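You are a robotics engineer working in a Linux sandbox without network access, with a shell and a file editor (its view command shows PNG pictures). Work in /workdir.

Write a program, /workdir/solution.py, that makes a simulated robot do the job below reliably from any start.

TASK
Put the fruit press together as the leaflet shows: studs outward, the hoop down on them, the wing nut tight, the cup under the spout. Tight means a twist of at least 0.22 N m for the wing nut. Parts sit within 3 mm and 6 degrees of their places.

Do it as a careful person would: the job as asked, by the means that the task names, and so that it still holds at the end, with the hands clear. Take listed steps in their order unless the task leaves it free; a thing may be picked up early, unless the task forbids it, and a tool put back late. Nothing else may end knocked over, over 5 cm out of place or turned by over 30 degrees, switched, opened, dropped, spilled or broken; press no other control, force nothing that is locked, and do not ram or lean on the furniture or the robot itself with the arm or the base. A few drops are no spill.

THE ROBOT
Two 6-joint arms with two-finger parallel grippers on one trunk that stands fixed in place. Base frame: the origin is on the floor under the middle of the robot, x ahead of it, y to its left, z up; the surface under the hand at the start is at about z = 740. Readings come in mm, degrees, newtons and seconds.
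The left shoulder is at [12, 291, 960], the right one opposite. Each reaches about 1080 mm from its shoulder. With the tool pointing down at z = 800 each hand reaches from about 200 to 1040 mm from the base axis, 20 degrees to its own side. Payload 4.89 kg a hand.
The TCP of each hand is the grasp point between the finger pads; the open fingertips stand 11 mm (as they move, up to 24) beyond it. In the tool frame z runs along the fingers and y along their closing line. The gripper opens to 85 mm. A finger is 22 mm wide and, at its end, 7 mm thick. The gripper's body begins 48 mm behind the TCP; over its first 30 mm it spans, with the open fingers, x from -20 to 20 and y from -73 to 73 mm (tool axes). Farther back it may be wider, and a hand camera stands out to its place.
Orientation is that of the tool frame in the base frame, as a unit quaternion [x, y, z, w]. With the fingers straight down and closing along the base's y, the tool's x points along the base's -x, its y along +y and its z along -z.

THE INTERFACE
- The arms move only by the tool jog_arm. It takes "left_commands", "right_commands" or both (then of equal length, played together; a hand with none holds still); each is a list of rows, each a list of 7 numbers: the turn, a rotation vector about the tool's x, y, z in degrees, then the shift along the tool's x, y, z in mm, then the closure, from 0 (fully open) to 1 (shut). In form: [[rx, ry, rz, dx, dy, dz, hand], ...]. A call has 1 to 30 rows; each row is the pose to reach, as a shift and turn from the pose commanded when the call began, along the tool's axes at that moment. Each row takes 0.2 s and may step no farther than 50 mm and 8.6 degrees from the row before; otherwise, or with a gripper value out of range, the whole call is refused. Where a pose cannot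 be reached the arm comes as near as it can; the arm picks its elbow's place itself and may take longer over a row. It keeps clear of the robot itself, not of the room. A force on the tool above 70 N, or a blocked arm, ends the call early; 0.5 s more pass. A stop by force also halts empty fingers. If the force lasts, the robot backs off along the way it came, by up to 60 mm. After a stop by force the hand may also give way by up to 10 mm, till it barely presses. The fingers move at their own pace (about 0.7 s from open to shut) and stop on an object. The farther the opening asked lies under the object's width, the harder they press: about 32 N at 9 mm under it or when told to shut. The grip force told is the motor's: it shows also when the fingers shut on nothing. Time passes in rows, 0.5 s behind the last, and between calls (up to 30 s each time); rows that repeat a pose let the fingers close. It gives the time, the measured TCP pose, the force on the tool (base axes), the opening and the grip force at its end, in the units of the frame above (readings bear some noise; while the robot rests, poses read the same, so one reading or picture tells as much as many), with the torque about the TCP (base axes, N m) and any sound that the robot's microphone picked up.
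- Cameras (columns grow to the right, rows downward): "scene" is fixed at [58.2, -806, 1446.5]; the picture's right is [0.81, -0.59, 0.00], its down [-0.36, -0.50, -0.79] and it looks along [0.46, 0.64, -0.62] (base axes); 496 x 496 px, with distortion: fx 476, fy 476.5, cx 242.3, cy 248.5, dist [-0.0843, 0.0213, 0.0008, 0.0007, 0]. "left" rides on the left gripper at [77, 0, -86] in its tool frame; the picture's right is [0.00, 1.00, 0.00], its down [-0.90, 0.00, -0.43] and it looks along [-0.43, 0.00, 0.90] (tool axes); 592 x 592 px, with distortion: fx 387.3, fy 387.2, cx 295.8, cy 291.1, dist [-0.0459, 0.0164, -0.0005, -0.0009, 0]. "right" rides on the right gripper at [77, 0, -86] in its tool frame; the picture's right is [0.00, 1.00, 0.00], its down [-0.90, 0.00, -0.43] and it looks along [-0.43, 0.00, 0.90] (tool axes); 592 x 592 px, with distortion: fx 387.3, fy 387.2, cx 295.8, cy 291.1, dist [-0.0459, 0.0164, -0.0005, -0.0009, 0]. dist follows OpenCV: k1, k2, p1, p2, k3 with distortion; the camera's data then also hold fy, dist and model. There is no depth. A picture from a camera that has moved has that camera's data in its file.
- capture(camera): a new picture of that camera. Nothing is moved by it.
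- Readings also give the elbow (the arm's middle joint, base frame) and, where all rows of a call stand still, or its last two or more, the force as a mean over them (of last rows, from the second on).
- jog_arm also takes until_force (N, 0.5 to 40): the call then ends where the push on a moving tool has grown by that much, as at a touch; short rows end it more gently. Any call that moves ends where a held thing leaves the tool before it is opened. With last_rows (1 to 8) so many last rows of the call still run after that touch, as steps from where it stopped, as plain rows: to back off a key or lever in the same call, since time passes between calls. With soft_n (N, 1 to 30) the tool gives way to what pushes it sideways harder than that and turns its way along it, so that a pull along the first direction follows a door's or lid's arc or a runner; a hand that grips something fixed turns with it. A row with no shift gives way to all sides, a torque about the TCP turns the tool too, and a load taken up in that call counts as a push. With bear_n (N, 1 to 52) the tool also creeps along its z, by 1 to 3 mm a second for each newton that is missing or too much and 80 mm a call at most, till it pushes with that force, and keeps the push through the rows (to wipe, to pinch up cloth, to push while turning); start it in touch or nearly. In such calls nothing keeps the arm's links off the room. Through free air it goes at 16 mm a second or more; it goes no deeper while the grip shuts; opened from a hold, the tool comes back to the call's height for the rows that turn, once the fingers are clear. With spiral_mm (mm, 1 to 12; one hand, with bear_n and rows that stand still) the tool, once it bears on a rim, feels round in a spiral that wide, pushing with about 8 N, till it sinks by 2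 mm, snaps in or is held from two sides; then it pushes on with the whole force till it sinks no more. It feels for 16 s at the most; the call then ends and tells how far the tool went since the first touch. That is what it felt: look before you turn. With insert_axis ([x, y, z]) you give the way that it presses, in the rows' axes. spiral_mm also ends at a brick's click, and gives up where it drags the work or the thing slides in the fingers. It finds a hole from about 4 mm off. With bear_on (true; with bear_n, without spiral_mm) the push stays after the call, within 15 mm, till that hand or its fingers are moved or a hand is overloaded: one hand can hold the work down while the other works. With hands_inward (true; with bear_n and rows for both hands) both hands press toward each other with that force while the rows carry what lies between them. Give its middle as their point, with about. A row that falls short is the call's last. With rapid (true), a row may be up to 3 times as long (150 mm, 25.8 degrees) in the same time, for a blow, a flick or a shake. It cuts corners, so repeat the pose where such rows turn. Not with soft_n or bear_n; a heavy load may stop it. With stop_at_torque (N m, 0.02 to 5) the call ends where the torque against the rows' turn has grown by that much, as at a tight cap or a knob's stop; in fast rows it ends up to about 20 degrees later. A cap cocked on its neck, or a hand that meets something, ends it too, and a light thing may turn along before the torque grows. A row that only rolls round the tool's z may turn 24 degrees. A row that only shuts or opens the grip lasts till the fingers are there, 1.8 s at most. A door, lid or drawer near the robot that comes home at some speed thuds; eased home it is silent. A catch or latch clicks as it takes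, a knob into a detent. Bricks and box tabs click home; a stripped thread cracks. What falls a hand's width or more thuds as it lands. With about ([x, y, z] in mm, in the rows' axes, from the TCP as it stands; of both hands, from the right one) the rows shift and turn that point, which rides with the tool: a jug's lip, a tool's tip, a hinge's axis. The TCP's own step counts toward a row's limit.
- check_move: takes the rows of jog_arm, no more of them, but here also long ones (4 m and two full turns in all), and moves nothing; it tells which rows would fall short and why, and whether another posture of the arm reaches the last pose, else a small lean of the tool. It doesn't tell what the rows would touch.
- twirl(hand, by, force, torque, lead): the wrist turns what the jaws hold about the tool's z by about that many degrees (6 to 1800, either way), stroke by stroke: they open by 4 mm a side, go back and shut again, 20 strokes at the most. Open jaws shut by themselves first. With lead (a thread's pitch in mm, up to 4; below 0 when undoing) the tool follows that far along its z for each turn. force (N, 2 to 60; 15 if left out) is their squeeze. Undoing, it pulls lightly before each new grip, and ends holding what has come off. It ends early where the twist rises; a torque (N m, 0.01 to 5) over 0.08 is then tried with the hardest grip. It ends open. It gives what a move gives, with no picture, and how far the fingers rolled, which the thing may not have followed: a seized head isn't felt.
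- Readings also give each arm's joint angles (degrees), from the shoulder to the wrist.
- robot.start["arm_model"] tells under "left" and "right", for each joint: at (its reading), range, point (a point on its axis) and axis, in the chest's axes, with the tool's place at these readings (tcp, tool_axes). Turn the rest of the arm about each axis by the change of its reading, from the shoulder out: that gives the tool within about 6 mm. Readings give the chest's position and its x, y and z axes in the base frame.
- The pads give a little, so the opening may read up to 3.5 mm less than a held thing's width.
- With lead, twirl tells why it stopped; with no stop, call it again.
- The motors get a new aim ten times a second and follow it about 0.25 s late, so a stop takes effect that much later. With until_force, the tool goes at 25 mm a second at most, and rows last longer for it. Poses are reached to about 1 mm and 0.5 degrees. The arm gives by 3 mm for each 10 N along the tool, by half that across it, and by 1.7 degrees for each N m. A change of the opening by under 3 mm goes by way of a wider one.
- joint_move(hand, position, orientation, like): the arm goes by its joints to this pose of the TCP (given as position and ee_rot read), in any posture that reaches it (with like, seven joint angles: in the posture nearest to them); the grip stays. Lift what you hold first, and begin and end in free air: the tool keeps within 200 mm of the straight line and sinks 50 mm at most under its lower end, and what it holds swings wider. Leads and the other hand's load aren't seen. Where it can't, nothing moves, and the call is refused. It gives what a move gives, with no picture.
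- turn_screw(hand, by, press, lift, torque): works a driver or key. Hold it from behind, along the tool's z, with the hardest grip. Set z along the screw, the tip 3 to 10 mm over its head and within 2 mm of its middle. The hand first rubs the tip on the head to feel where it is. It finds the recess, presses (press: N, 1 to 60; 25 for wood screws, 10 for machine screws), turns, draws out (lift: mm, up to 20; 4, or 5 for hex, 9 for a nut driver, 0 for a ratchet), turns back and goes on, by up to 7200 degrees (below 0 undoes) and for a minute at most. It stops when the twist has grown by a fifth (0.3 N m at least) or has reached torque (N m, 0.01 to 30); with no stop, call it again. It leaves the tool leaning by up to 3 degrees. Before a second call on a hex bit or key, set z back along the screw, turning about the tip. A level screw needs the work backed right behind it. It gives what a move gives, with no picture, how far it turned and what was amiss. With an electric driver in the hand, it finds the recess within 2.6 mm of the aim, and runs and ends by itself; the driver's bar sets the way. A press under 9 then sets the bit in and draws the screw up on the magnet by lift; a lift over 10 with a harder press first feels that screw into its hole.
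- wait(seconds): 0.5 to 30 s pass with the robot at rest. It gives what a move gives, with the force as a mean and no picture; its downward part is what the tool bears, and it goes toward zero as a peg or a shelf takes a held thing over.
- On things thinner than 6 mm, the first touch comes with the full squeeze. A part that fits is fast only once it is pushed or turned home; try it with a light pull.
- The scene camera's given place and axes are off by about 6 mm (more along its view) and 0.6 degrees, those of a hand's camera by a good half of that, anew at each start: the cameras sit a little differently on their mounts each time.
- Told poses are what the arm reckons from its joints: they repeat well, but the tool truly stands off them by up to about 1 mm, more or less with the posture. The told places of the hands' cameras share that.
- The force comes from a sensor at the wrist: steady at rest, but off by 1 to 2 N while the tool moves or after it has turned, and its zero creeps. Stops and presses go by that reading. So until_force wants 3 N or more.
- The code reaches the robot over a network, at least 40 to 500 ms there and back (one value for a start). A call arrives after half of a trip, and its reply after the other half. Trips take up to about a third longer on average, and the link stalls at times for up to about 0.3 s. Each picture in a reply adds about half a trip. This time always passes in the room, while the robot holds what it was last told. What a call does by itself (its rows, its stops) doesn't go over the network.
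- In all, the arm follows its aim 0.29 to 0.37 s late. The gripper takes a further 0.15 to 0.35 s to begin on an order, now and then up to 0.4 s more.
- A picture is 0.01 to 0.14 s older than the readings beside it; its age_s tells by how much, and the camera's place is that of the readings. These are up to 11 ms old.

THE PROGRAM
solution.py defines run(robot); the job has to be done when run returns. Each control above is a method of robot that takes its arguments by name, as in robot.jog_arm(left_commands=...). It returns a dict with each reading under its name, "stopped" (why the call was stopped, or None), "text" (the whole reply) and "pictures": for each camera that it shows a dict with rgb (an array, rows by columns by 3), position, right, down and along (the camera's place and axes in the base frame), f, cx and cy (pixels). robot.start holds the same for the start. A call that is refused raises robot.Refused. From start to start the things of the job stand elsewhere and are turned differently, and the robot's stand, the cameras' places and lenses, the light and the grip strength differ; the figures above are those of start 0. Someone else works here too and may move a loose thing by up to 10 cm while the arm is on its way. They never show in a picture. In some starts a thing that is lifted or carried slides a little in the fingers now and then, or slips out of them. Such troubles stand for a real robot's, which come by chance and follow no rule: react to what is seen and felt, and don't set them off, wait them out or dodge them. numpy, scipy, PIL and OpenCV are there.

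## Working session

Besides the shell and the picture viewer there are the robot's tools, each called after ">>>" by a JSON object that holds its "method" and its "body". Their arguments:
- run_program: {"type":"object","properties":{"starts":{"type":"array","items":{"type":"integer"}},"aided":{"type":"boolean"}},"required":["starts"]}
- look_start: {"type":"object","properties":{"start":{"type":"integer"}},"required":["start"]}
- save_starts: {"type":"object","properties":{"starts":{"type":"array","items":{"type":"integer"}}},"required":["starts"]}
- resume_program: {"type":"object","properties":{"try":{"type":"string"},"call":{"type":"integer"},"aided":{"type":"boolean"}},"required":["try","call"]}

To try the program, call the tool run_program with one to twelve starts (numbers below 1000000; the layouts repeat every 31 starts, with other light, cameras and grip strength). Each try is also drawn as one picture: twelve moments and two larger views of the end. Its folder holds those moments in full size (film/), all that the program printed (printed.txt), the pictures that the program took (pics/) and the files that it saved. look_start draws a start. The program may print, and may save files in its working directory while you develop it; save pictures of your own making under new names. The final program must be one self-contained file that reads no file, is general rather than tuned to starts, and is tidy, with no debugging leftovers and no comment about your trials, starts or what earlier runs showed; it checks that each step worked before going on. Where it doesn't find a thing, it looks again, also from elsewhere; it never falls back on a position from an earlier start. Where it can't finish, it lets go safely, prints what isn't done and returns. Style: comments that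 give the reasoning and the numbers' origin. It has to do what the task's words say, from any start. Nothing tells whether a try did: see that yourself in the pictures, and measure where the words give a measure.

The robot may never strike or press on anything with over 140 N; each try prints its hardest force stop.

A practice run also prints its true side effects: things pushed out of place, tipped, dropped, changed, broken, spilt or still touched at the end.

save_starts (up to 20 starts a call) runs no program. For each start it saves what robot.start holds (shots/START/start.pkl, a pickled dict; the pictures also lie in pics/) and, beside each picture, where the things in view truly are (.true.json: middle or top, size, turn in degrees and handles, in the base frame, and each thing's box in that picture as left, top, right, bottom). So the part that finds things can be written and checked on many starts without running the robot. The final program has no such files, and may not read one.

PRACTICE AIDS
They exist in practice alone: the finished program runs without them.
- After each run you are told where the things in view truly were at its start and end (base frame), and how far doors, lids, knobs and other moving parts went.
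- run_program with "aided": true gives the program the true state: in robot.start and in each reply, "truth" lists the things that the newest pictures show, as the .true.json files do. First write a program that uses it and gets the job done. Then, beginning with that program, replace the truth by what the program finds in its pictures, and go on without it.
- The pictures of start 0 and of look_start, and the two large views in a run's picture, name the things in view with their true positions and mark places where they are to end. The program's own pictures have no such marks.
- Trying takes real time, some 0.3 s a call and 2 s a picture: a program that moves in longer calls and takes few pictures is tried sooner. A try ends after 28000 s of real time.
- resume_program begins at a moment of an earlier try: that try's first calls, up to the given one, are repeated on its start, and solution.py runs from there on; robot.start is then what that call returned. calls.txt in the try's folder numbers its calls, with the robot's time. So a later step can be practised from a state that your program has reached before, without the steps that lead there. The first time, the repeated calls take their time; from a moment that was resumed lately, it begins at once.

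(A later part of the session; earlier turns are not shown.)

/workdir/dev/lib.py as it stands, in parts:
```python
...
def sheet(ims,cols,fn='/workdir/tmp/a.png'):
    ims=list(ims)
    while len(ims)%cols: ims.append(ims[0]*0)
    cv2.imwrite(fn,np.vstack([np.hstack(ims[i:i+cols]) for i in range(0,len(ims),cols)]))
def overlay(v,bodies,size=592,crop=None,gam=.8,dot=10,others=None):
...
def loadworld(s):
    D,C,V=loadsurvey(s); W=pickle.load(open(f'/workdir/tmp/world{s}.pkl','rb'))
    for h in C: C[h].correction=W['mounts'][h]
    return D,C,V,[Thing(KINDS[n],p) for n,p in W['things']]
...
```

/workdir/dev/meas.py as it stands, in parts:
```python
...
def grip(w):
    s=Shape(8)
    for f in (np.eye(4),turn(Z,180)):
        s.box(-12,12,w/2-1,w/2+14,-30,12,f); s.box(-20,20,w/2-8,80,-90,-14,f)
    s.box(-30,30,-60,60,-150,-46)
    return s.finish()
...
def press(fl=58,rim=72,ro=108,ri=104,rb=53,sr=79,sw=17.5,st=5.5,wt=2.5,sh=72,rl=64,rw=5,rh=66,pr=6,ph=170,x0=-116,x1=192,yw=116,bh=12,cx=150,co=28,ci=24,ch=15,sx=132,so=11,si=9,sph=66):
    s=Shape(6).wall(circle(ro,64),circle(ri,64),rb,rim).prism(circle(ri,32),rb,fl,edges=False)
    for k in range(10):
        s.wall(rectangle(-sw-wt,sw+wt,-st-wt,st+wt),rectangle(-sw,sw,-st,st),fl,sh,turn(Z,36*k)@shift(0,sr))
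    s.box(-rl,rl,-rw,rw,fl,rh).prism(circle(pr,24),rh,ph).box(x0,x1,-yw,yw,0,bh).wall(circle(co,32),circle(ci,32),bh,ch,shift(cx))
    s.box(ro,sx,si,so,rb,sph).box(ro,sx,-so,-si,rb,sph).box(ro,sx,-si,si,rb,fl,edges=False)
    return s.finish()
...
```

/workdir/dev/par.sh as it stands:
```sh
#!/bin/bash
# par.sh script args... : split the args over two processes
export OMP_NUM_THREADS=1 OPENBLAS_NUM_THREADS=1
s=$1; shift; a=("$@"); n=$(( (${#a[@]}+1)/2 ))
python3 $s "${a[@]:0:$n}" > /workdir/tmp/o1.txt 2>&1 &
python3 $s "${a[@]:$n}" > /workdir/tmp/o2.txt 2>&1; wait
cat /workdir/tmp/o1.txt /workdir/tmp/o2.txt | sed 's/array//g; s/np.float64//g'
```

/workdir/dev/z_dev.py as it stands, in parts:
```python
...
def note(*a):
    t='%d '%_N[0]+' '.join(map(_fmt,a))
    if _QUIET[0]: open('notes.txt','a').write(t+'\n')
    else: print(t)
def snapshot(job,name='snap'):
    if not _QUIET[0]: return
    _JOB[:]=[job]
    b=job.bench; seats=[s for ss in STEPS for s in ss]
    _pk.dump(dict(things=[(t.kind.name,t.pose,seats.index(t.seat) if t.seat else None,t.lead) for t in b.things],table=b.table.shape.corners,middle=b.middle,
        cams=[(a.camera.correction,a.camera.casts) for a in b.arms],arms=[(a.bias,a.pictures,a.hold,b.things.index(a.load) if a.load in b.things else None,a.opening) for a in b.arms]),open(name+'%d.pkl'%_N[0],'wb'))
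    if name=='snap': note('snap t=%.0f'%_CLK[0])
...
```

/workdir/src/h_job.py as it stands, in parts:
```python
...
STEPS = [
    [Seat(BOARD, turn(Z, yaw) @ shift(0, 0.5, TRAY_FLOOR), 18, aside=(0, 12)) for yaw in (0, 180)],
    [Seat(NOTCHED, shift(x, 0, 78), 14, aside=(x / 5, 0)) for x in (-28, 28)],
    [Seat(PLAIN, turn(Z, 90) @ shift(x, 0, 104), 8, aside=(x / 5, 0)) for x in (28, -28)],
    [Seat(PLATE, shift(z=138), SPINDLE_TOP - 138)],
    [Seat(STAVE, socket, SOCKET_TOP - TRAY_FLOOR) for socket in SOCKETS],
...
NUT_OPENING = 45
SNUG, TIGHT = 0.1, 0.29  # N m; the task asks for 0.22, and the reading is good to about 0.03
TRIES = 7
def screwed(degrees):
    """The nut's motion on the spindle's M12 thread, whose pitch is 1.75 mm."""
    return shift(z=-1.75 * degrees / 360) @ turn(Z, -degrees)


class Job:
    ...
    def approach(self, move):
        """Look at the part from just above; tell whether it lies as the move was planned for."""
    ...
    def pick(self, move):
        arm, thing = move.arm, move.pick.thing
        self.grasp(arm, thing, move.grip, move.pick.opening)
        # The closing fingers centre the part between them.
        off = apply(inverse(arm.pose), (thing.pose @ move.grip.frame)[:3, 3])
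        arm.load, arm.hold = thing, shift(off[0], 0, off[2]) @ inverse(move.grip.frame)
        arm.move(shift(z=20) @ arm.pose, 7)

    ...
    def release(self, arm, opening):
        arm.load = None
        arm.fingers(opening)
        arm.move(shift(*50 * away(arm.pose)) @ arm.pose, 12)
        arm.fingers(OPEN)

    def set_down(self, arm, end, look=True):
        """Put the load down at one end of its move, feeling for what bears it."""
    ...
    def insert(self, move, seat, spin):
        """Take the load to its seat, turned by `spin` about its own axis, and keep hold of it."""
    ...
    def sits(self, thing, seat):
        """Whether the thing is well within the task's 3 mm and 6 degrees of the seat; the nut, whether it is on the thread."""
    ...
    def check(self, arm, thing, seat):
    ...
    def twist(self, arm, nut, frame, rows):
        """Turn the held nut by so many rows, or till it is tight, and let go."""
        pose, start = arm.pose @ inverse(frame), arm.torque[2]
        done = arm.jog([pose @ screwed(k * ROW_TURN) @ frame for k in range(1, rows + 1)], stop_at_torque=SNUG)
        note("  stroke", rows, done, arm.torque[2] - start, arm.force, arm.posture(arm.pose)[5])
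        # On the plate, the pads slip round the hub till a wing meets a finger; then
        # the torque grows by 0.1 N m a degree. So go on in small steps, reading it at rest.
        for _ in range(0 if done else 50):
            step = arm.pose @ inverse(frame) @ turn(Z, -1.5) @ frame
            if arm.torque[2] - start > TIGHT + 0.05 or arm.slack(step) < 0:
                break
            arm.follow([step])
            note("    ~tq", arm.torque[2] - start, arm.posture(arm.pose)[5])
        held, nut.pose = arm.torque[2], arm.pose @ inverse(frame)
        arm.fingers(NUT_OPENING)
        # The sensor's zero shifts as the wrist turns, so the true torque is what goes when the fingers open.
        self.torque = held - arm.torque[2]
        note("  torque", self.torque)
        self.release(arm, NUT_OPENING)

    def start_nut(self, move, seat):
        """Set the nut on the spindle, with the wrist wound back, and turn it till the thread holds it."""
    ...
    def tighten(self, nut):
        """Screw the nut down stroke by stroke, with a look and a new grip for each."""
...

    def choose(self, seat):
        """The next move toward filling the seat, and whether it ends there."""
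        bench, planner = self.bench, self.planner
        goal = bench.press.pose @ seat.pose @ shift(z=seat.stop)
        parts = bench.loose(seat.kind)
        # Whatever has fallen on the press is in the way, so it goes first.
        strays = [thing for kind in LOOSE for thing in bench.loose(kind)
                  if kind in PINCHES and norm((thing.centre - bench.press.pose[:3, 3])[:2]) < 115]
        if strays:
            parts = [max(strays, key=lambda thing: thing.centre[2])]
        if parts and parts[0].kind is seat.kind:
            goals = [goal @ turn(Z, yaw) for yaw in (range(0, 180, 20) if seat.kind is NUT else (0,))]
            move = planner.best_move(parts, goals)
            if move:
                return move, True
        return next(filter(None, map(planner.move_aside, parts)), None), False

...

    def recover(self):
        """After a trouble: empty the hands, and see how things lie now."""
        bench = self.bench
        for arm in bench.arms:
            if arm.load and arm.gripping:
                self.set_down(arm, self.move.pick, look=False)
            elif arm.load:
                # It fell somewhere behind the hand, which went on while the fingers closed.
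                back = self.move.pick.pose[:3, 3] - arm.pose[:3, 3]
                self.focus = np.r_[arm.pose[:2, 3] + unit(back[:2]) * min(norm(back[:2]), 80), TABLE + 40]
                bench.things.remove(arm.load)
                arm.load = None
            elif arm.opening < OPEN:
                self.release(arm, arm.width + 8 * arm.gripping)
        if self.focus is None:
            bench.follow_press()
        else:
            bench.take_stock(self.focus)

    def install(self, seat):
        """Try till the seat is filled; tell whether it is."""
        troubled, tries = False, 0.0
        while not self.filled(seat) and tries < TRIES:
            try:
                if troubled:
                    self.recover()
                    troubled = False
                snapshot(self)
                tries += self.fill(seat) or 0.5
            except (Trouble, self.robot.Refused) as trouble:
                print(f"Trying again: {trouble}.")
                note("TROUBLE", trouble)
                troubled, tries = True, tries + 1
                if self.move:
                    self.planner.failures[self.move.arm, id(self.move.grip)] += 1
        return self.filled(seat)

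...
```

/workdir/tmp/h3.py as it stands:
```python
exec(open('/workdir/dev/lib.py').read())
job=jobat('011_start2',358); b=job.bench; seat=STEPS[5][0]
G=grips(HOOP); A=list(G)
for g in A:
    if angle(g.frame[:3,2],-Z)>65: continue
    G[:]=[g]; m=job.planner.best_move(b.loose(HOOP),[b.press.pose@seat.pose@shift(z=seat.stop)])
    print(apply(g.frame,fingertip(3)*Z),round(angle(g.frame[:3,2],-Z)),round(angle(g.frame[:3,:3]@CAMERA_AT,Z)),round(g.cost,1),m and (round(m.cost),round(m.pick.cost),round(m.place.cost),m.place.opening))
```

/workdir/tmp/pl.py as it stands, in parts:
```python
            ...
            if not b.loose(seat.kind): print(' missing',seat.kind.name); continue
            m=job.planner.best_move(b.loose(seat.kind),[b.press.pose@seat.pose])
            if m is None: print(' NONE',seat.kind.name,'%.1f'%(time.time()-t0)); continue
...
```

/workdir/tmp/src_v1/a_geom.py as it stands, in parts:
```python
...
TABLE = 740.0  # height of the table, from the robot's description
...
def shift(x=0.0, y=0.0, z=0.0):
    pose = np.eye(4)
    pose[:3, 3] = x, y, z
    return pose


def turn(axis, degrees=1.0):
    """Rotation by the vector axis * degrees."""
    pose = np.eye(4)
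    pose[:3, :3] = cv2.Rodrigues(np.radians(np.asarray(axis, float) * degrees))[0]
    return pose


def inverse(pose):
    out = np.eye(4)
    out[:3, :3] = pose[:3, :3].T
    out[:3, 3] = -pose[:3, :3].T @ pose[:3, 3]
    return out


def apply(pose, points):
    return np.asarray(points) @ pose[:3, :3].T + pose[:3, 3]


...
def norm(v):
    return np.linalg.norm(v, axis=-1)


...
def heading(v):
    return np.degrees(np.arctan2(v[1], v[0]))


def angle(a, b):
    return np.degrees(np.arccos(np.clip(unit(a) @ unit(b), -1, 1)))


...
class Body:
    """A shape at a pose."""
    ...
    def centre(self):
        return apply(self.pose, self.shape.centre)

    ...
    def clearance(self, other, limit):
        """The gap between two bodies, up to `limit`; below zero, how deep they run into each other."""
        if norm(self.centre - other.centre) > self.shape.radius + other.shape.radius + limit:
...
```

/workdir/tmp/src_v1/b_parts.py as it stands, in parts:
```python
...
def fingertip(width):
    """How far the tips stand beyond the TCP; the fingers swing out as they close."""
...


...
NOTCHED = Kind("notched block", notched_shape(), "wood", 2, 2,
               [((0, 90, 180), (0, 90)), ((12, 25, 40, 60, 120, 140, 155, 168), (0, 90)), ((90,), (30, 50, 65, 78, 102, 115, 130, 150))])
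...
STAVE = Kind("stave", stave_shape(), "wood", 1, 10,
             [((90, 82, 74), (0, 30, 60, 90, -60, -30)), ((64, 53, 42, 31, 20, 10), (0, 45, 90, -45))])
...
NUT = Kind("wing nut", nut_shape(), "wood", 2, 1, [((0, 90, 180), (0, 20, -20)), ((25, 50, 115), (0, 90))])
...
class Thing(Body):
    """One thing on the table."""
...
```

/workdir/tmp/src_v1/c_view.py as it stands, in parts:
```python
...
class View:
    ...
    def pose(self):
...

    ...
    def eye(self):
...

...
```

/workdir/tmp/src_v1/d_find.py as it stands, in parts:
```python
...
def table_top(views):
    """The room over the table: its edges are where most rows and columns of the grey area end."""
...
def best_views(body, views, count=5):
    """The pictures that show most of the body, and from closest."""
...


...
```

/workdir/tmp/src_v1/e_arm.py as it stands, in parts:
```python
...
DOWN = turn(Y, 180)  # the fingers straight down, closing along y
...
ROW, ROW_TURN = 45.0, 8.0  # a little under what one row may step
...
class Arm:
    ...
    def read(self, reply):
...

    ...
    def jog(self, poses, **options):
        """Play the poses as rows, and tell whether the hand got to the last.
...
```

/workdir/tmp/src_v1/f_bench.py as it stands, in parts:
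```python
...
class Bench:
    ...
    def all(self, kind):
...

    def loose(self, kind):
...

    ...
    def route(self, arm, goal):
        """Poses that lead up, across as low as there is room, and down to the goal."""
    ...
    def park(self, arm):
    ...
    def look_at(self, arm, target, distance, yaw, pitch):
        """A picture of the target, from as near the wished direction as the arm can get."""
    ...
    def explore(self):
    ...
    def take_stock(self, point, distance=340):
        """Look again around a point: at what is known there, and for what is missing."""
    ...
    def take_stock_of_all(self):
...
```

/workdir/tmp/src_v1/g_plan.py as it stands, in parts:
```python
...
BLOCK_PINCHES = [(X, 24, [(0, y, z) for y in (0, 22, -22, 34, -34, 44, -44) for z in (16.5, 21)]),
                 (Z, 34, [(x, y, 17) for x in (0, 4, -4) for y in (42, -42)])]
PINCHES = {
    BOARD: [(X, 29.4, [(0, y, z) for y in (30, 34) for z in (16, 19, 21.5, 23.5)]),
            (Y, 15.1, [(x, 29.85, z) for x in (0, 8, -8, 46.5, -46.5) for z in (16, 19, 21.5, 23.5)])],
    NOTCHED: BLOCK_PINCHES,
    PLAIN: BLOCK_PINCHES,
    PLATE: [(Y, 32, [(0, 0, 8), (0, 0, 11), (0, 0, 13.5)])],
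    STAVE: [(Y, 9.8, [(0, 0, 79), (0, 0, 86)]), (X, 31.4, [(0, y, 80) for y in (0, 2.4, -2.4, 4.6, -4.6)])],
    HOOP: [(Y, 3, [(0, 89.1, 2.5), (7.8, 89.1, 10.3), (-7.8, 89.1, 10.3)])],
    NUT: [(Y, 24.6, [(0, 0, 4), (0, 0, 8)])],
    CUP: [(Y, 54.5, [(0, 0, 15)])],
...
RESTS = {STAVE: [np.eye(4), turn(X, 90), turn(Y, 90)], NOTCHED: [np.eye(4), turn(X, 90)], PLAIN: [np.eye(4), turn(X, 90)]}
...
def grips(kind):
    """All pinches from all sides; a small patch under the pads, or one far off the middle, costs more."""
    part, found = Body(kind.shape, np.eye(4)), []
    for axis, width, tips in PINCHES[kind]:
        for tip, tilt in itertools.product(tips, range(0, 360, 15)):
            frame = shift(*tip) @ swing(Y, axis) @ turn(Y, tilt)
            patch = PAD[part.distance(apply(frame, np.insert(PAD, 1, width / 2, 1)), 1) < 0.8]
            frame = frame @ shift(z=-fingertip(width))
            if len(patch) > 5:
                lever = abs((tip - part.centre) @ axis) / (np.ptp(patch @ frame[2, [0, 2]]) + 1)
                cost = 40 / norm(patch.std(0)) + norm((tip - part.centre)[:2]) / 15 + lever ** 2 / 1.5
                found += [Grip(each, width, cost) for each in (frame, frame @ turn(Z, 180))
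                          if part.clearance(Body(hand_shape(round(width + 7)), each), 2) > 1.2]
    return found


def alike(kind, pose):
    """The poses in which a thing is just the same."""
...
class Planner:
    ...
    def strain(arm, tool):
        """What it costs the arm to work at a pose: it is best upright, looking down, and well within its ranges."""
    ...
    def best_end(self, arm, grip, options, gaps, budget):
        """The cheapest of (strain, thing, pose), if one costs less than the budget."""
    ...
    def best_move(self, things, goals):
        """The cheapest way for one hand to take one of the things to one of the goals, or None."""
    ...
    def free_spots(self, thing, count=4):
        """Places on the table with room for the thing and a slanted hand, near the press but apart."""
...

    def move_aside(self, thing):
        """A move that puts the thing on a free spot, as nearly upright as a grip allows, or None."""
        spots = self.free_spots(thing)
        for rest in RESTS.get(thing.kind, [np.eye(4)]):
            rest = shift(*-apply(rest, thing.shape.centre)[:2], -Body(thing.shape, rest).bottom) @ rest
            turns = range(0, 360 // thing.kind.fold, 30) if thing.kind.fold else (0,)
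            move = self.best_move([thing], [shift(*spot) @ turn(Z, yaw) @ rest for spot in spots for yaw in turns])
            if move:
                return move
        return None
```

```bash
cd /workdir && python - <<'E'
p='src/h_job.py'; s=open(p).read()
s=s.replace("SNUG, TIGHT = 0.1, 0.29","SNUG, TIGHT = 0.12, 0.29")
s=s.replace('''        done = arm.jog([pose @ screwed(k * ROW_TURN) @ frame for k in range(1, rows + 1)], stop_at_torque=SNUG)
''','''        nearly_down = (inverse(self.bench.press.pose @ nut.seat.pose) @ pose)[2, 3] < 2.5
        turns = np.linspace(0, rows * ROW_TURN, rows * (1 + nearly_down) + 1)[1:]  # a stop comes late, so slower there
        done = arm.jog([pose @ screwed(turned) @ frame for turned in turns], stop_at_torque=SNUG)
''')
open(p,'w').write(s)
p='src/g_plan.py'; s=open(p).read()
s=s.replace("lever ** 2 / 1.5","lever ** 2")
open(p,'w').write(s)
E
python tmp/h3.py; sed -i 's/\[b.press.pose@seat.pose\])/[b.press.pose@seat.pose@shift(z=seat.stop)])/' tmp/pl.py; dev/par.sh tmp/pl.py 0 1 2 3 6 7 8 10 12 13 16 19 24 26 27 28 | grep -E "start|hoop|NONE|missing|no free"
```

```text
[ 0.  89.1  2.5] 15 57 38.8 None
[ 0.  89.1  2.5] 15 27 38.8 None
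[ 0.  89.1  2.5] 0 42 54.7 None
[ 0.  89.1  2.5] 0 42 54.7 None
[ 0.  89.1  2.5] 15 27 38.8 None
[ 0.  89.1  2.5] 15 57 38.8 None
[ 7.8 89.1 10.3] 45 87 56.6 (110, 20, 33, 11)
[ 7.8 89.1 10.3] 45 3 56.6 (100, 16, 28, 11)
[ 7.8 89.1 10.3] 30 72 69.5 (106, 13, 23, 11)
[ 7.8 89.1 10.3] 30 12 69.5 (100, 10, 21, 11)
[ 7.8 89.1 10.3] 15 57 110.2 (137, 8, 19, 11)
[ 7.8 89.1 10.3] 15 27 110.2 (135, 7, 17, 11)
[ 7.8 89.1 10.3] 0 42 234.9 (258, 6, 16, 11)
[ 7.8 89.1 10.3] 0 42 234.9 (258, 7, 17, 11)
[-7.8 89.1 10.3] 0 42 234.9 (258, 6, 17, 11)
[-7.8 89.1 10.3] 0 42 234.9 (258, 7, 17, 11)
[-7.8 89.1 10.3] 15 27 110.2 (135, 7, 17, 11)
[-7.8 89.1 10.3] 15 57 110.2 (138, 9, 19, 11)
[-7.8 89.1 10.3] 30 12 69.5 (101, 10, 21, 11)
[-7.8 89.1 10.3] 30 72 69.5 (107, 13, 24, 11)
[-7.8 89.1 10.3] 45 3 56.6 (100, 15, 28, 11)
[-7.8 89.1 10.3] 45 87 56.6 (111, 21, 34, 7)
start 0
  hoop l c100 3 [-8. 89. 10.] tilt 45 45 open 23 11 h 230 t 3.8 0.2
start 1
  hoop l c100 3 [-8. 89. 10.] tilt 30 30 open 23 11 h 234 t 1.3 0.2
start 2
  hoop l c100 3 [-8. 89. 10.] tilt 45 45 open 23 11 h 230 t 3.1 0.1
start 3
  hoop l c101 3 [-8. 89. 10.] tilt 45 45 open 23 11 h 267 t 1.5 0.2
start 6
 NONE half-round board 0.1
 NONE stave 0.2
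  hoop l c100 3 [ 8. 89. 10.] tilt 45 45 open 23 11 h 230 t 0.5 0.1
start 7
  hoop l c98 3 [-8. 89. 10.] tilt 45 45 open 23 11 h 230 t 1.8 0.1
start 8
 NONE stave 0.0
 NONE stave 0.0
  hoop l c67 3 [ 0. 89.  2.] tilt 0 0 open 23 11 h 229 t 0.3 0.2
 missing wing nut
start 10
  hoop l c99 3 [-8. 89. 10.] tilt 45 45 open 23 11 h 247 t 3.1 0.2
start 12
 NONE stave 0.0
  hoop l c67 3 [ 0. 89.  2.] tilt 0 0 open 23 11 h 229 t 0.6 0.6
start 13
  hoop l c99 3 [-8. 89. 10.] tilt 45 45 open 23 11 h 230 t 1.8 0.1
start 16
 NONE half-round board 0.3
 NONE notched block 0.2
  hoop l c99 3 [-8. 89. 10.] tilt 45 45 open 23 11 h 247 t 1.2 0.2
start 19
 missing stave
  hoop l c68 3 [ 0. 89.  2.] tilt 0 0 open 23 11 h 229 t 0.4 0.2
 NONE wing nut 1.3
start 24
 NONE stave 0.1
  hoop l c67 3 [ 0. 89.  2.] tilt 0 0 open 23 11 h 229 t 0.5 0.1
start 26
 NONE stave 2.1
  hoop l c68 3 [ 0. 89.  2.] tilt 0 0 open 23 11 h 229 t 0.7 0.4
start 27
 NONE stave 0.4
  hoop l c68 3 [ 0. 89.  2.] tilt 0 0 open 23 11 h 229 t 0.4 0.4
start 28
 NONE stave 0.2
 NONE stave 0.1
  hoop l c69 3 [ 0. 89.  2.] tilt 0 0 open 23 11 h 229 t 0.3 0.2
```

```bash
cd /workdir && python - <<'E'
p='src/g_plan.py'; s=open(p).read()
s=s.replace('''            if len(patch) > 5:
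                lever = abs((tip - part.centre) @ axis) / (np.ptp(patch @ frame[2, [0, 2]]) + 1)
                cost = 40 / norm(patch.std(0)) + norm((tip - part.centre)[:2]) / 15 + lever ** 2
''','''            if len(patch) < 6:
                continue
            # A part that hangs beside the pads prises them apart: the hoop holds up to a lever of about 7 to 1.
            lever = abs((tip - part.centre) @ axis) / (np.ptp(patch @ frame[2, [0, 2]]) + 1)
            if lever < 6.8:
                cost = 40 / norm(patch.std(0)) + norm((tip - part.centre)[:2]) / 15 + lever
''')
open(p,'w').write(s)
E
python tmp/h3.py; cat > tmp/far.py <<'E'
exec(open('/workdir/dev/lib.py').read())
class R: pass
for s in sys.argv[1:]:
    D,C,V,W=loadworld(s); r=R(); r.start=D['start']
    job=Job(r); b=job.bench; b.things=W; b.press=W[0]; b.table=table_top(V); b.middle=W[0].pose[:3,3]
    for a in b.arms: a.pose=shift(400, b.middle[1] / 2 + 520 * a.side, TABLE + 360) @ DOWN; a.load=None
    print('start',s,b.press.pose[:3,3],heading(b.press.pose[:,0]))
    for t in W: 
        if t.kind is not STAVE: print('  ',t.kind.name,t.centre,round(heading(t.pose[:,0])))
    P=job.planner
    for seats in STEPS:
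        for seat in sorted(seats, key=lambda seat: -apply(b.press.pose @ seat.pose, seat.kind.shape.centre)[0]):
            goal=b.press.pose@seat.pose@shift(z=seat.stop); ok=[]
            for a in b.arms:
                for g in grips(seat.kind):
                    opts=sorted([(P.strain(a,p@g.frame),None,p) for p in alike(seat.kind,goal)],key=lambda e:e[0])
                    e=P.best_end(a,g,opts,(4,2),1000)
                    if e: ok.append((round(e.cost+g.cost),a.name[0],g.width,round(angle(g.frame[:3,2],-Z))))
            print(seat.kind.name,len(ok),sorted(ok)[:4])
            t=Thing(seat.kind,b.press.pose@seat.pose); t.seat=seat; b.things.append(t)
E
dev/par.sh tmp/far.py 6 16
```

```text
[ 0.  89.1  2.5] 15 57 16.5 None
[ 0.  89.1  2.5] 15 27 16.5 None
[ 0.  89.1  2.5] 0 42 17.7 None
[ 0.  89.1  2.5] 0 42 17.7 None
[ 0.  89.1  2.5] 15 27 16.5 None
[ 0.  89.1  2.5] 15 57 16.5 None
[ 7.8 89.1 10.3] 45 87 18.8 (72, 20, 33, 11)
[ 7.8 89.1 10.3] 45 3 18.8 (62, 16, 28, 11)
[-7.8 89.1 10.3] 45 3 18.8 (63, 15, 28, 11)
[-7.8 89.1 10.3] 45 87 18.8 (73, 21, 34, 7)
start 6 [911.28 -65.22 740.  ] -91.2712326312847
   press [ 910.51 -101.21  823.75] -91
   leaflet [1195.24 -176.45  872.64] 7
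   hoop [955.07 305.58 748.11] 1
   pressure plate [730.34  -5.06 749.  ] 0
   cup [ 690.37 -224.41  756.7 ] -7
   rack [767.86 215.58 752.8 ] 90
   half-round board [ 795.55 -399.6   753.85] -85
   half-round board [1061.55 -546.12  753.85] -64
   plain block [ 800.58 -295.44  757.  ] 85
   plain block [ 957.78 -337.12  757.  ] 66
   notched block [ 982.03 -427.05  757.  ] 96
   notched block [ 916.29 -504.76  757.  ] 74
   wing nut [740.91 -99.04 754.49] 179
half-round board 8 [(37, 'r', 15.1, 45), (39, 'r', 15.1, 30), (39, 'r', 15.1, 45), (41, 'r', 15.1, 30)]
half-round board 88 [(17, 'r', 29.4, 15), (18, 'r', 29.4, 15), (18, 'r', 29.4, 15), (18, 'r', 29.4, 15)]
notched block 120 [(20, 'r', 24, 15), (20, 'r', 24, 15), (20, 'r', 24, 15), (20, 'r', 24, 15)]
notched block 112 [(19, 'r', 24, 0), (19, 'r', 24, 0), (20, 'r', 24, 0), (20, 'r', 24, 0)]
plain block 68 [(25, 'r', 24, 30), (25, 'r', 24, 30), (25, 'r', 24, 30), (25, 'r', 24, 30)]
plain block 166 [(17, 'r', 24, 15), (17, 'r', 24, 15), (17, 'r', 24, 15), (17, 'r', 24, 15)]
pressure plate 16 [(21, 'r', 32, 15), (21, 'r', 32, 15), (21, 'r', 32, 15), (21, 'r', 32, 15)]
stave 24 [(22, 'r', 31.4, 30), (23, 'r', 31.4, 30), (23, 'r', 31.4, 30), (23, 'r', 31.4, 30)]
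stave 24 [(27, 'l', 9.8, 45), (32, 'l', 9.8, 45), (33, 'l', 9.8, 45), (38, 'l', 9.8, 45)]
stave 32 [(22, 'r', 9.8, 30), (22, 'r', 9.8, 30), (24, 'r', 9.8, 30), (25, 'r', 9.8, 30)]
stave 36 [(22, 'l', 9.8, 30), (22, 'l', 9.8, 30), (25, 'r', 9.8, 30), (26, 'r', 9.8, 30)]
stave 8 [(17, 'r', 9.8, 15), (18, 'r', 9.8, 15), (21, 'r', 9.8, 30), (22, 'r', 9.8, 30)]
stave 61 [(19, 'l', 9.8, 15), (20, 'r', 9.8, 15), (21, 'l', 9.8, 15), (22, 'l', 9.8, 30)]
stave 73 [(17, 'r', 9.8, 15), (18, 'r', 9.8, 0), (18, 'r', 9.8, 0), (18, 'r', 9.8, 15)]
stave 103 [(16, 'r', 9.8, 15), (17, 'r', 9.8, 15), (17, 'r', 9.8, 15), (17, 'r', 9.8, 15)]
stave 106 [(15, 'r', 9.8, 0), (15, 'r', 9.8, 0), (15, 'r', 9.8, 15), (16, 'r', 9.8, 15)]
stave 109 [(14, 'r', 9.8, 0), (14, 'r', 9.8, 0), (15, 'r', 9.8, 15), (15, 'r', 9.8, 15)]
hoop 8 [(46, 'r', 3, 45), (47, 'l', 3, 45), (47, 'r', 3, 45), (48, 'l', 3, 45)]
wing nut 32 [(24, 'r', 24.6, 30), (24, 'r', 24.6, 30), (25, 'r', 24.6, 30), (25, 'r', 24.6, 30)]
cup 14 [(21, 'r', 54.5, 15), (21, 'r', 54.5, 15), (23, 'r', 54.5, 15), (23, 'r', 54.5, 15)]
start 16 [860.97 190.58 740.  ] -89.52759009855626
   press [861.27 154.56 823.75] -90
   leaflet [1163.55  157.84  872.64] 7
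   hoop [993.43 536.96 748.11] 0
   pressure plate [681.12 276.27 749.  ] 0
   cup [665.37 -67.42 756.7 ] 0
   rack [713.23 464.56 752.79] 90
   half-round board [1008.76 -304.3   753.85] -4
   half-round board [ 711.14 -275.38  753.85] 175
   plain block [ 857.24 -145.8   757.  ] 101
   plain block [799.72 -50.48 757.  ] 68
   notched block [ 861.03 -225.99  756.99] 75
   notched block [ 999.11 -129.31  757.  ] 28
   wing nut [685.98  89.66 754.5 ] 87
half-round board 28 [(17, 'l', 29.4, 0), (18, 'l', 29.4, 0), (19, 'l', 29.4, 0), (19, 'l', 29.4, 0)]
half-round board 68 [(16, 'l', 29.4, 0), (16, 'l', 29.4, 15), (17, 'l', 29.4, 0), (17, 'l', 29.4, 15)]
notched block 68 [(17, 'l', 24, 0), (17, 'l', 24, 0), (17, 'l', 24, 0), (17, 'l', 24, 0)]
notched block 64 [(17, 'l', 24, 0), (17, 'l', 24, 0), (17, 'l', 24, 0), (17, 'l', 24, 0)]
plain block 124 [(16, 'l', 24, 0), (16, 'l', 24, 0), (16, 'l', 24, 0), (16, 'l', 24, 0)]
plain block 168 [(15, 'l', 24, 0), (15, 'l', 24, 0), (15, 'l', 24, 0), (15, 'l', 24, 0)]
pressure plate 22 [(18, 'l', 32, 0), (18, 'l', 32, 0), (18, 'l', 32, 0), (18, 'l', 32, 0)]
stave 27 [(16, 'l', 31.4, 15), (16, 'l', 31.4, 15), (16, 'l', 31.4, 15), (16, 'l', 31.4, 15)]
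stave 48 [(23, 'l', 9.8, 30), (23, 'l', 9.8, 30), (26, 'l', 9.8, 30), (26, 'l', 9.8, 30)]
stave 44 [(16, 'l', 9.8, 15), (17, 'l', 9.8, 15), (18, 'l', 9.8, 15), (19, 'l', 9.8, 15)]
stave 58 [(16, 'l', 9.8, 15), (17, 'l', 9.8, 15), (18, 'l', 9.8, 15), (18, 'l', 9.8, 15)]
stave 84 [(14, 'l', 9.8, 0), (15, 'l', 9.8, 15), (17, 'l', 9.8, 0), (17, 'l', 9.8, 15)]
stave 127 [(15, 'l', 9.8, 0), (17, 'l', 9.8, 0), (17, 'l', 9.8, 15), (21, 'l', 9.8, 15)]
stave 95 [(14, 'l', 9.8, 0), (16, 'l', 9.8, 0), (16, 'l', 9.8, 15), (17, 'l', 9.8, 15)]
stave 112 [(14, 'l', 9.8, 0), (15, 'l', 9.8, 0), (15, 'l', 9.8, 15), (16, 'l', 9.8, 15)]
stave 96 [(14, 'l', 9.8, 0), (14, 'l', 9.8, 0), (14, 'l', 9.8, 15), (15, 'l', 9.8, 15)]
stave 84 [(13, 'l', 9.8, 0), (13, 'l', 9.8, 0), (14, 'l', 9.8, 0), (14, 'l', 9.8, 0)]
hoop 8 [(46, 'l', 3, 45), (46, 'l', 3, 45), (49, 'r', 3, 45), (49, 'r', 3, 45)]
wing nut 44 [(17, 'l', 24.6, 0), (17, 'l', 24.6, 0), (17, 'l', 24.6, 15), (17, 'l', 24.6, 15)]
cup 26 [(22, 'r', 54.5, 15), (22, 'r', 54.5, 15), (24, 'l', 54.5, 15), (24, 'l', 54.5, 15)]
```

```bash
cd /workdir && python - <<'E'
p='src/g_plan.py'; s=open(p).read()
a=s.index('    def move_aside(')
s=s[:a]+'''    def leads_on(self, thing, pose, goals):
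        """Whether one move could take the thing from that pose to one of the goals."""
        before, thing.pose = thing.pose, pose
        move = self.best_move([thing], goals)
        thing.pose = before
        return move is not None

    def move_aside(self, thing, goals):
        """A move to a free spot, or None: as nearly upright as a grip allows, and if it can be, on the way to the goals."""
        spots = self.free_spots(thing)
        for rest in RESTS.get(thing.kind, [np.eye(4)]):
            rest = shift(*-apply(rest, thing.shape.centre)[:2], -Body(thing.shape, rest).bottom) @ rest
            turns = range(0, 360 // thing.kind.fold, 30) if thing.kind.fold else (0,)
            places = [shift(*spot) @ turn(Z, yaw) @ rest for spot in spots for yaw in turns]
            for choice in ([place for place in places if self.leads_on(thing, place, goals)], places):
                move = choice and self.best_move([thing], choice)
                if move:
                    return move
        return None
'''
open(p,'w').write(s)
p='src/h_job.py'; s=open(p).read()
a=s.index('    def choose(self'); b=s.index('    def recover(')
s=s[:a]+'''    def goals(self, seat):
        goal = self.bench.press.pose @ seat.pose @ shift(z=seat.stop)
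        return [goal @ turn(Z, yaw) for yaw in (range(0, 180, 20) if seat.kind is NUT else (0,))]

    def choose(self, seats):
        """The next move toward filling the seats, and the seat where it ends, if it does."""
        bench, planner = self.bench, self.planner
        parts = bench.loose(seats[0].kind)
        # Whatever has fallen on the press is in the way, so it goes first.
        strays = [thing for kind in PINCHES for thing in bench.loose(kind)
                  if norm((thing.centre - bench.press.pose[:3, 3])[:2]) < 115]
        if strays:
            parts = [max(strays, key=lambda thing: thing.centre[2])]
        # A fallen part may lean on others and needs a slanted hand, so it goes while there is most room.
        fallen = [part for part in parts if not part.stands]
        for group, seat in itertools.product((fallen, [part for part in parts if part.stands]), seats):
            move = group and group[0].kind is seat.kind and planner.best_move(group, self.goals(seat))
            if move:
                return move, seat
        goals = self.goals(seats[0])
        return next(filter(None, (planner.move_aside(part, goals) for part in parts)), None), None

    def advance(self, seats):
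        """One try at a step. It may end early, with a part better known or better placed."""
        bench = self.bench
        for thing, seat in itertools.product(bench.all(seats[0].kind), seats):
            if thing.seat is seat:
                return self.tighten(thing)
            if self.sits(thing, seat):
                thing.seat = seat
                return
        self.move, _ = move, seat = self.choose(seats)
        if move is None:
            note("no move", seats[0].kind.name)
            bench.take_stock_of_all()
            return 2
        arm, thing = move.arm, move.pick.thing
        if not thing.studied and (not thing.stands or thing.kind is STAVE and thing.lead < 0.5):
            thing.studied = True
            bench.take_stock(thing.centre, 230)
            note("studied", thing.centre, thing.pose[2, :3] * 10, thing.support, thing.lead)
        elif self.approach(move):
            self.pick(move)
            if seat is None:
                note("  aside", move.place.pose[:3, 3], move.place.pose[2, :3])
                self.set_down(arm, move.place)
            elif seat.kind is NUT:
                self.start_nut(move, seat)
            else:
                spin = inverse(bench.press.pose @ seat.pose) @ move.place.pose
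                self.insert(move, seat, turn(Z, heading(spin[:, 0])))
                self.release(arm, move.place.opening)
                self.check(arm, thing, seat)

'''+s[b:]
a=s.index('    def install(')
s=s[:a]+'''    def vacant(self, seats):
        """The seats that are still to be filled, the farthest first: it leaves the hand least choice."""
        filled = [thing.seat for thing in self.bench.things if thing.kind is not NUT or self.tight]
        return sorted((seat for seat in seats if seat not in filled),
                      key=lambda seat: -apply(self.bench.press.pose @ seat.pose, seat.kind.shape.centre)[0])

    def complete(self, step):
        """Try till the step is done; tell whether it is."""
        troubled, tries = False, collections.Counter()
        while (seats := self.vacant(step)) and tries[len(seats)] < TRIES:
            try:
                if troubled:
                    self.recover()
                    troubled = False
                snapshot(self)
                tries[len(seats)] += self.advance(seats) or 0.5
            except (Trouble, self.robot.Refused) as trouble:
                print(f"Trying again: {trouble}.")
                note("TROUBLE", trouble)
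                troubled = True
                tries[len(seats)] += 1
                if self.move:
                    self.planner.failures[self.move.arm, id(self.move.grip)] += 1
        return not seats

    def work(self):
        bench = self.bench
        if not bench.things:
            bench.explore()
        if all(map(self.complete, STEPS)):
            snapshot(self)
            bench.look_at(bench.arms[1], bench.press.pose[:3, 3] + [0, -50, 100], 290, 30, 55)


def run(robot):
    job = Job(robot)
    job.work()
    for arm in job.bench.arms:
        job.bench.park(arm)
    undone = [seat.kind.name for step in STEPS for seat in job.vacant(step)]
    print("Not in place: " + ", ".join(undone) if undone else "The press is put together.")
'''
open(p,'w').write(s)
E
cat > tmp/pl.py <<'E'
exec(open('/workdir/dev/lib.py').read())
class R: pass
for s in sys.argv[1:]:
    D,C,V,W=loadworld(s); r=R(); r.start=D['start']
    job=Job(r); b=job.bench; b.things=W; b.press=W[0]; b.table=table_top(V); b.middle=W[0].pose[:3,3]; job.tight=True
    print('start',s)
    for step in STEPS:
        n=0
        while (seats:=job.vacant(step)) and n<len(step)+5:
            n+=1
            for a in b.arms: a.pose=shift(400, b.middle[1] / 2 + 520 * a.side, TABLE + 360) @ DOWN; a.load=None
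            t0=time.time()
            m,seat=job.choose(seats)
            if m is None: print(' NONE',seats[0].kind.name,len(b.loose(seats[0].kind)),'%.1f'%(time.time()-t0)); break
            t1=time.time(); a=m.arm; T0=m.pick.pose@m.grip.frame; T1=m.place.pose@m.grip.frame; st=m.pick.thing.stands
            try:
                r1=b.route(a,shift(z=55)@T0); a.pose=shift(z=20)@T0; a.load=m.pick.thing; a.hold=inverse(m.grip.frame); a.width=m.grip.width
                r2=b.route(a,shift(z=(seat.rim if seat else 9)+16)@T1); h=round(r2[0][-1][2,3]-TABLE)
            except Trouble as e: h=e
            print(' ','' if seat else 'ASIDE','' if st else 'FALLEN',seats[0].kind.name[:7],a.name[0],'c%.0f'%m.cost,m.grip.width,apply(m.grip.frame,fingertip(m.grip.width)*Z).round(),'tilt %.0f %.0f'%(angle(T0[:3,2],-Z),angle(T1[:3,2],-Z)),'open',m.pick.opening,m.place.opening,'h',h,'t %.1f %.1f'%(t1-t0,time.time()-t1),flush=True)
            m.pick.thing.pose=m.place.pose; m.pick.thing.seat=seat
E
dev/par.sh tmp/pl.py 6 7 8 10 12 13 16 19 24 26 27 28 | grep -E "start|ASIDE|FALLEN|NONE|missing|no free|Error|line"
```

```text
start 6
  ASIDE  half-ro r c29 29.4 [ 0. 30. 21.] tilt 30 30 open 49 37 h 142 t 5.1 0.1
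  ASIDE  stave l c30 9.8 [ 0.  0. 79.] tilt 15 15 open 30 18 h 142 t 2.7 0.2
start 7
   FALLEN stave l c50 31.4 [ 0. -5. 80.] tilt 33 45 open 51 39 h 266 t 0.2 0.3
start 8
  ASIDE FALLEN stave l c21 31.4 [ 0.  5. 80.] tilt 0 0 open 51 39 h 233 t 23.7 0.1
   FALLEN stave l c52 31.4 [ 0.  2. 80.] tilt 30 60 open 51 39 h 307 t 0.1 0.4
 NONE stave 1 17.2
 NONE wing nut 0 0.0
start 10
   FALLEN stave l c44 31.4 [ 0. -2. 80.] tilt 30 45 open 51 39 h 290 t 0.2 0.1
start 12
   FALLEN stave l c59 31.4 [ 0.  5. 80.] tilt 38 45 open 51 35 h 287 t 0.2 0.2
start 13
   FALLEN stave l c63 31.4 [ 0. -2. 80.] tilt 56 30 open 51 35 h 269 t 0.4 0.2
   FALLEN stave l c57 31.4 [ 0.  5. 80.] tilt 30 60 open 51 39 h 290 t 0.1 0.2
start 16
  ASIDE  half-ro r c25 15.1 [ 0. 30. 19.] tilt 15 15 open 35 23 h 67 t 6.6 0.1
 NONE notched block 1 16.5
start 19
 NONE stave 0 0.0
 NONE wing nut 1 12.2
start 24
   FALLEN stave l c73 9.8 [ 0.  0. 86.] tilt 45 45 open 19 18 h 354 t 0.1 0.2
start 26
 NONE stave 1 25.9
start 27
 NONE stave 1 24.7
start 28
 NONE stave 2 44.9
```

```bash
cd /workdir && cat > tmp/v1.py <<'E'
exec(open('/workdir/dev/lib.py').read())
ims=[]
for s in (8,19,26,27,28,16):
    D,C,V,W=loadworld(s)
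    for t in W:
        if (t.kind in PINCHES and not t.stands) or (s==16 and t.kind is NOTCHED and t.centre[0]>950) or (s==19 and t.kind is NUT):
            print(s,t.kind.name,t.centre,t.pose[2,:3],t.bottom-TABLE)
            vs=best_views(t,V,2)
            for v in vs[:2]:
                im=overlay(v,[t],300,np.r_[t.centre,90],dot=8,others=W); cv2.putText(im,str(s),(5,18),0,.6,(255,255,255),2); ims.append(im)
sheet(ims,6)
E
python tmp/v1.py
```

```text
8 stave [771.88 376.38 746.98] [-0.03 -0.99  0.12] -0.9060552669362778
8 stave [865.44 400.78 748.09] [ 0.01  1.   -0.  ] -0.1810251289058442
19 wing nut [564.73 157.49 754.49] [-0.  0.  1.] -0.008167586295940055
26 stave [314.59 165.29 751.79] [ 0.05 -0.98  0.21] -1.0454374956286756
27 stave [606.47 288.47 746.93] [ 0.01 -0.99  0.12] -0.8522412975374891
28 stave [731.6  383.92 756.25] [ 1.   -0.01  0.01] 0.13694470499410727
28 stave [751.74 373.02 756.57] [-0.87 -0.5   0.01] 1.7910042580878098
16 notched block [ 999.11 -129.31  757.  ] [0. 0. 1.] -0.0022314335002420194
```

View /workdir/tmp/a.png

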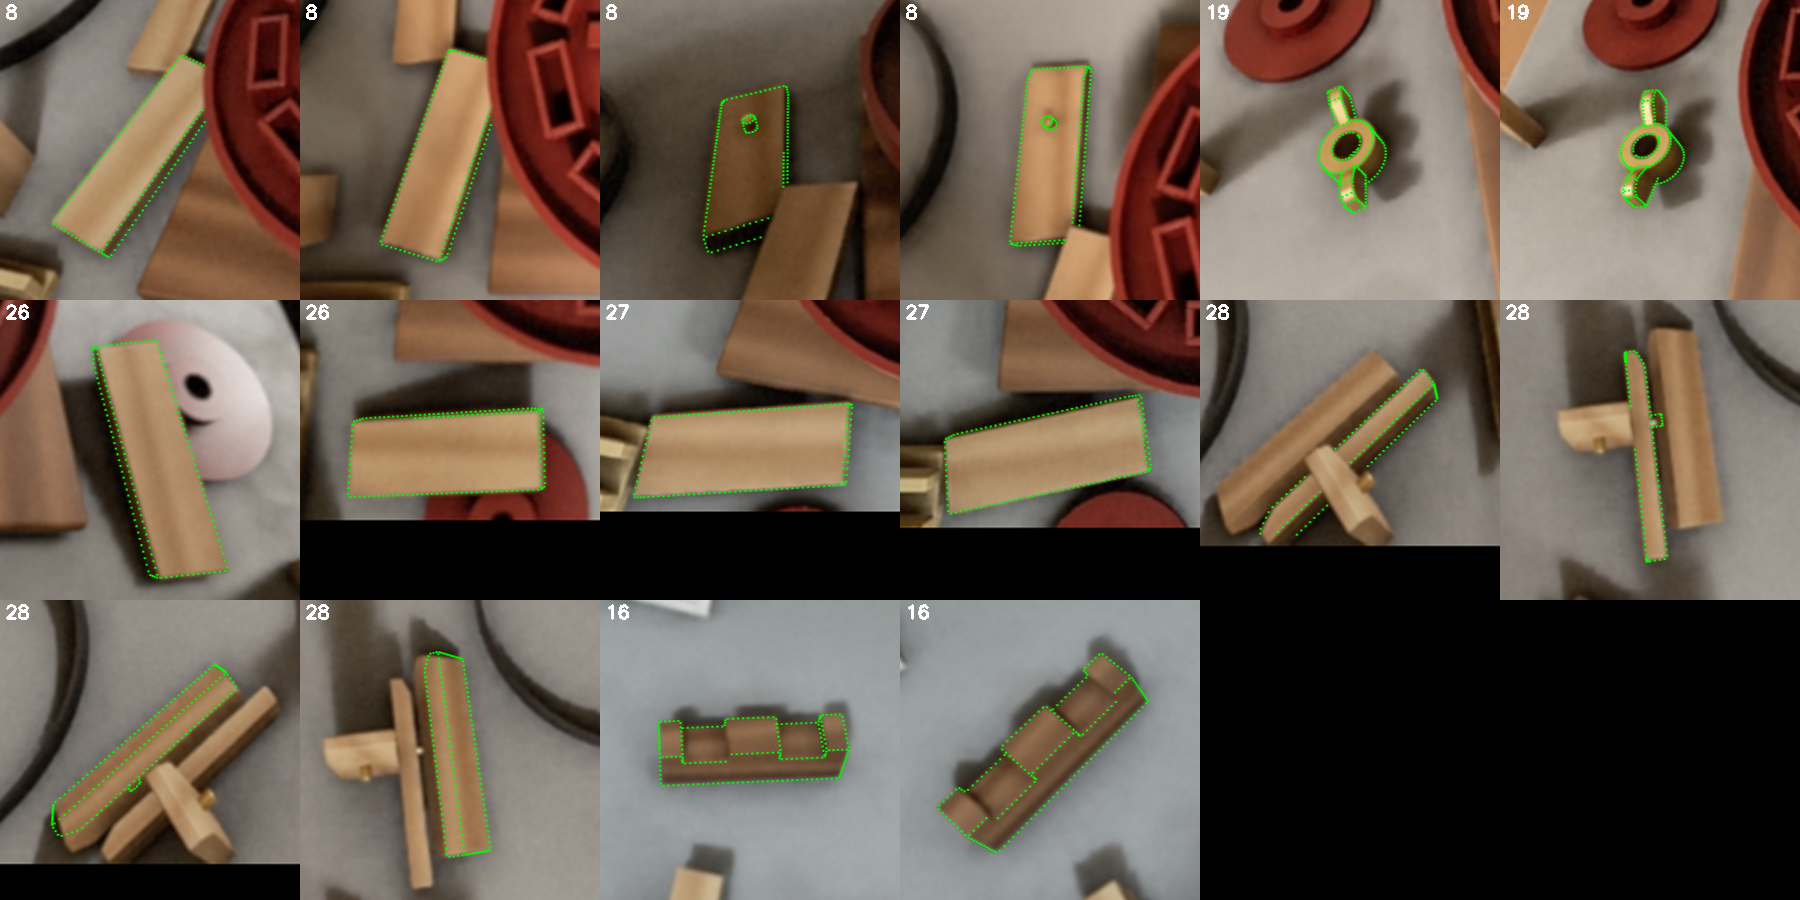

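```bash
cd /workdir && python - <<'E'
p='src/g_plan.py'; s=open(p).read()
s=s.replace("    NOTCHED: BLOCK_PINCHES,\n","    NOTCHED: BLOCK_PINCHES + [(Y, 29.6, [(0, 0, 27.5), (4, 0, 31), (-4, 0, 31), (8, 0, 33.2), (-8, 0, 33.2)])],\n")
s=s.replace("""    STAVE: [(Y, 9.8, [(0, 0, 79), (0, 0, 86)]), (X, 31.4, [(0, y, 80) for y in (0, 2.4, -2.4, 4.6, -4.6)])],""",
"""    STAVE: [(Y, 9.8, [(0, 0, z) for z in (79, 86, 49, 14)]),
            (X, 31.4, [(0, y, z) for y in (0, 2.4, -2.4, 4.6, -4.6) for z in (80, 49, 18)])],""")
s=s.replace("""    NUT: [(Y, 24.6, [(0, 0, 4), (0, 0, 8)])],""","""    NUT: [(Y, 24.6, [(0, 0, 4), (0, 0, 8)]), (X, 57.4, [(0, 0, 12)])],""")
open(p,'w').write(s)
p='src/h_job.py'; s=open(p).read()
a=s.index("        parts = bench.loose(seats[0].kind)\n"); b=s.index("    def advance(")
s=s[:a]+'''        parts, goals = bench.loose(seats[0].kind), self.goals(seats[0])
        # Whatever has fallen on the press or on one of the parts is in the way, so it goes first, from the top.
        strays = [thing for kind in PINCHES for thing in bench.loose(kind) if not thing.stands and (
            norm((thing.centre - bench.press.pose[:3, 3])[:2]) < 115
            or any(part is not thing and thing.clearance(part, 3) < 2 for part in parts))]
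        for group in [[thing] for thing in sorted(strays, key=lambda thing: -thing.centre[2])] + [parts]:
            # A fallen part needs a slanted hand, so it is set in while there is most room.
            for stands, seat in itertools.product((False, True), seats):
                choice = [part for part in group if part.stands == stands and part.kind is seat.kind]
                if move := choice and planner.best_move(choice, self.goals(seat)):
                    return move, seat
            for thing in group:
                if move := planner.move_aside(thing, goals if thing in parts else []):
                    return move, None
        return None, None

'''+s[b:]
open(p,'w').write(s)
E
dev/par.sh tmp/pl.py 6 7 8 10 12 13 16 19 24 26 27 28 | grep -E "start|ASIDE|FALLEN|NONE|missing|no free|Error|line"
```

```text
start 6
  ASIDE  half-ro r c29 29.4 [ 0. 30. 21.] tilt 30 30 open 49 37 h 142 t 5.2 0.1
  ASIDE  stave l c30 9.8 [ 0.  0. 79.] tilt 15 15 open 30 18 h 142 t 7.5 0.2
start 7
   FALLEN stave l c50 31.4 [ 0. -5. 80.] tilt 33 45 open 51 39 h 266 t 0.8 0.3
start 8
  ASIDE FALLEN stave l c21 31.4 [ 0.  5. 80.] tilt 0 0 open 51 39 h 233 t 10.2 0.1
   FALLEN stave l c48 31.4 [ 0.  5. 49.] tilt 45 45 open 51 39 h 266 t 3.6 0.4
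 NONE stave 1 46.0
 NONE wing nut 0 0.0
start 10
   FALLEN stave l c44 31.4 [ 0. -2. 80.] tilt 30 45 open 51 39 h 290 t 0.5 0.1
start 12
   FALLEN stave l c59 31.4 [ 0.  5. 80.] tilt 38 45 open 51 35 h 287 t 0.8 0.2
start 13
  ASIDE FALLEN stave l c20 31.4 [ 0.  5. 18.] tilt 1 0 open 51 39 h 153 t 43.0 0.1
   FALLEN stave l c63 31.4 [ 0. -2. 80.] tilt 56 30 open 51 35 h 269 t 2.2 0.2
   FALLEN stave l c54 31.4 [ 0.  2. 80.] tilt 30 60 open 51 39 h 287 t 0.9 0.5
start 16
  ASIDE  half-ro r c25 15.1 [ 0. 30. 19.] tilt 15 15 open 35 23 h 67 t 6.7 0.1
  ASIDE  notched r c36 29.6 [ 8.  0. 33.] tilt 30 30 open 50 38 h 134 t 6.4 0.1
start 19
 NONE stave 0 0.0
start 24
   FALLEN stave l c73 9.8 [ 0.  0. 86.] tilt 45 45 open 19 18 h 354 t 0.1 0.2
start 26
  File "/workdir/tmp/pl.py", line 13, in <module>
  File "/workdir/src/h_job.py", line 300, in choose
  File "/workdir/src/g_plan.py", line 158, in move_aside
  File "/workdir/src/g_plan.py", line 147, in leads_on
  File "/workdir/src/g_plan.py", line 111, in best_move
IndexError: list index out of range
```

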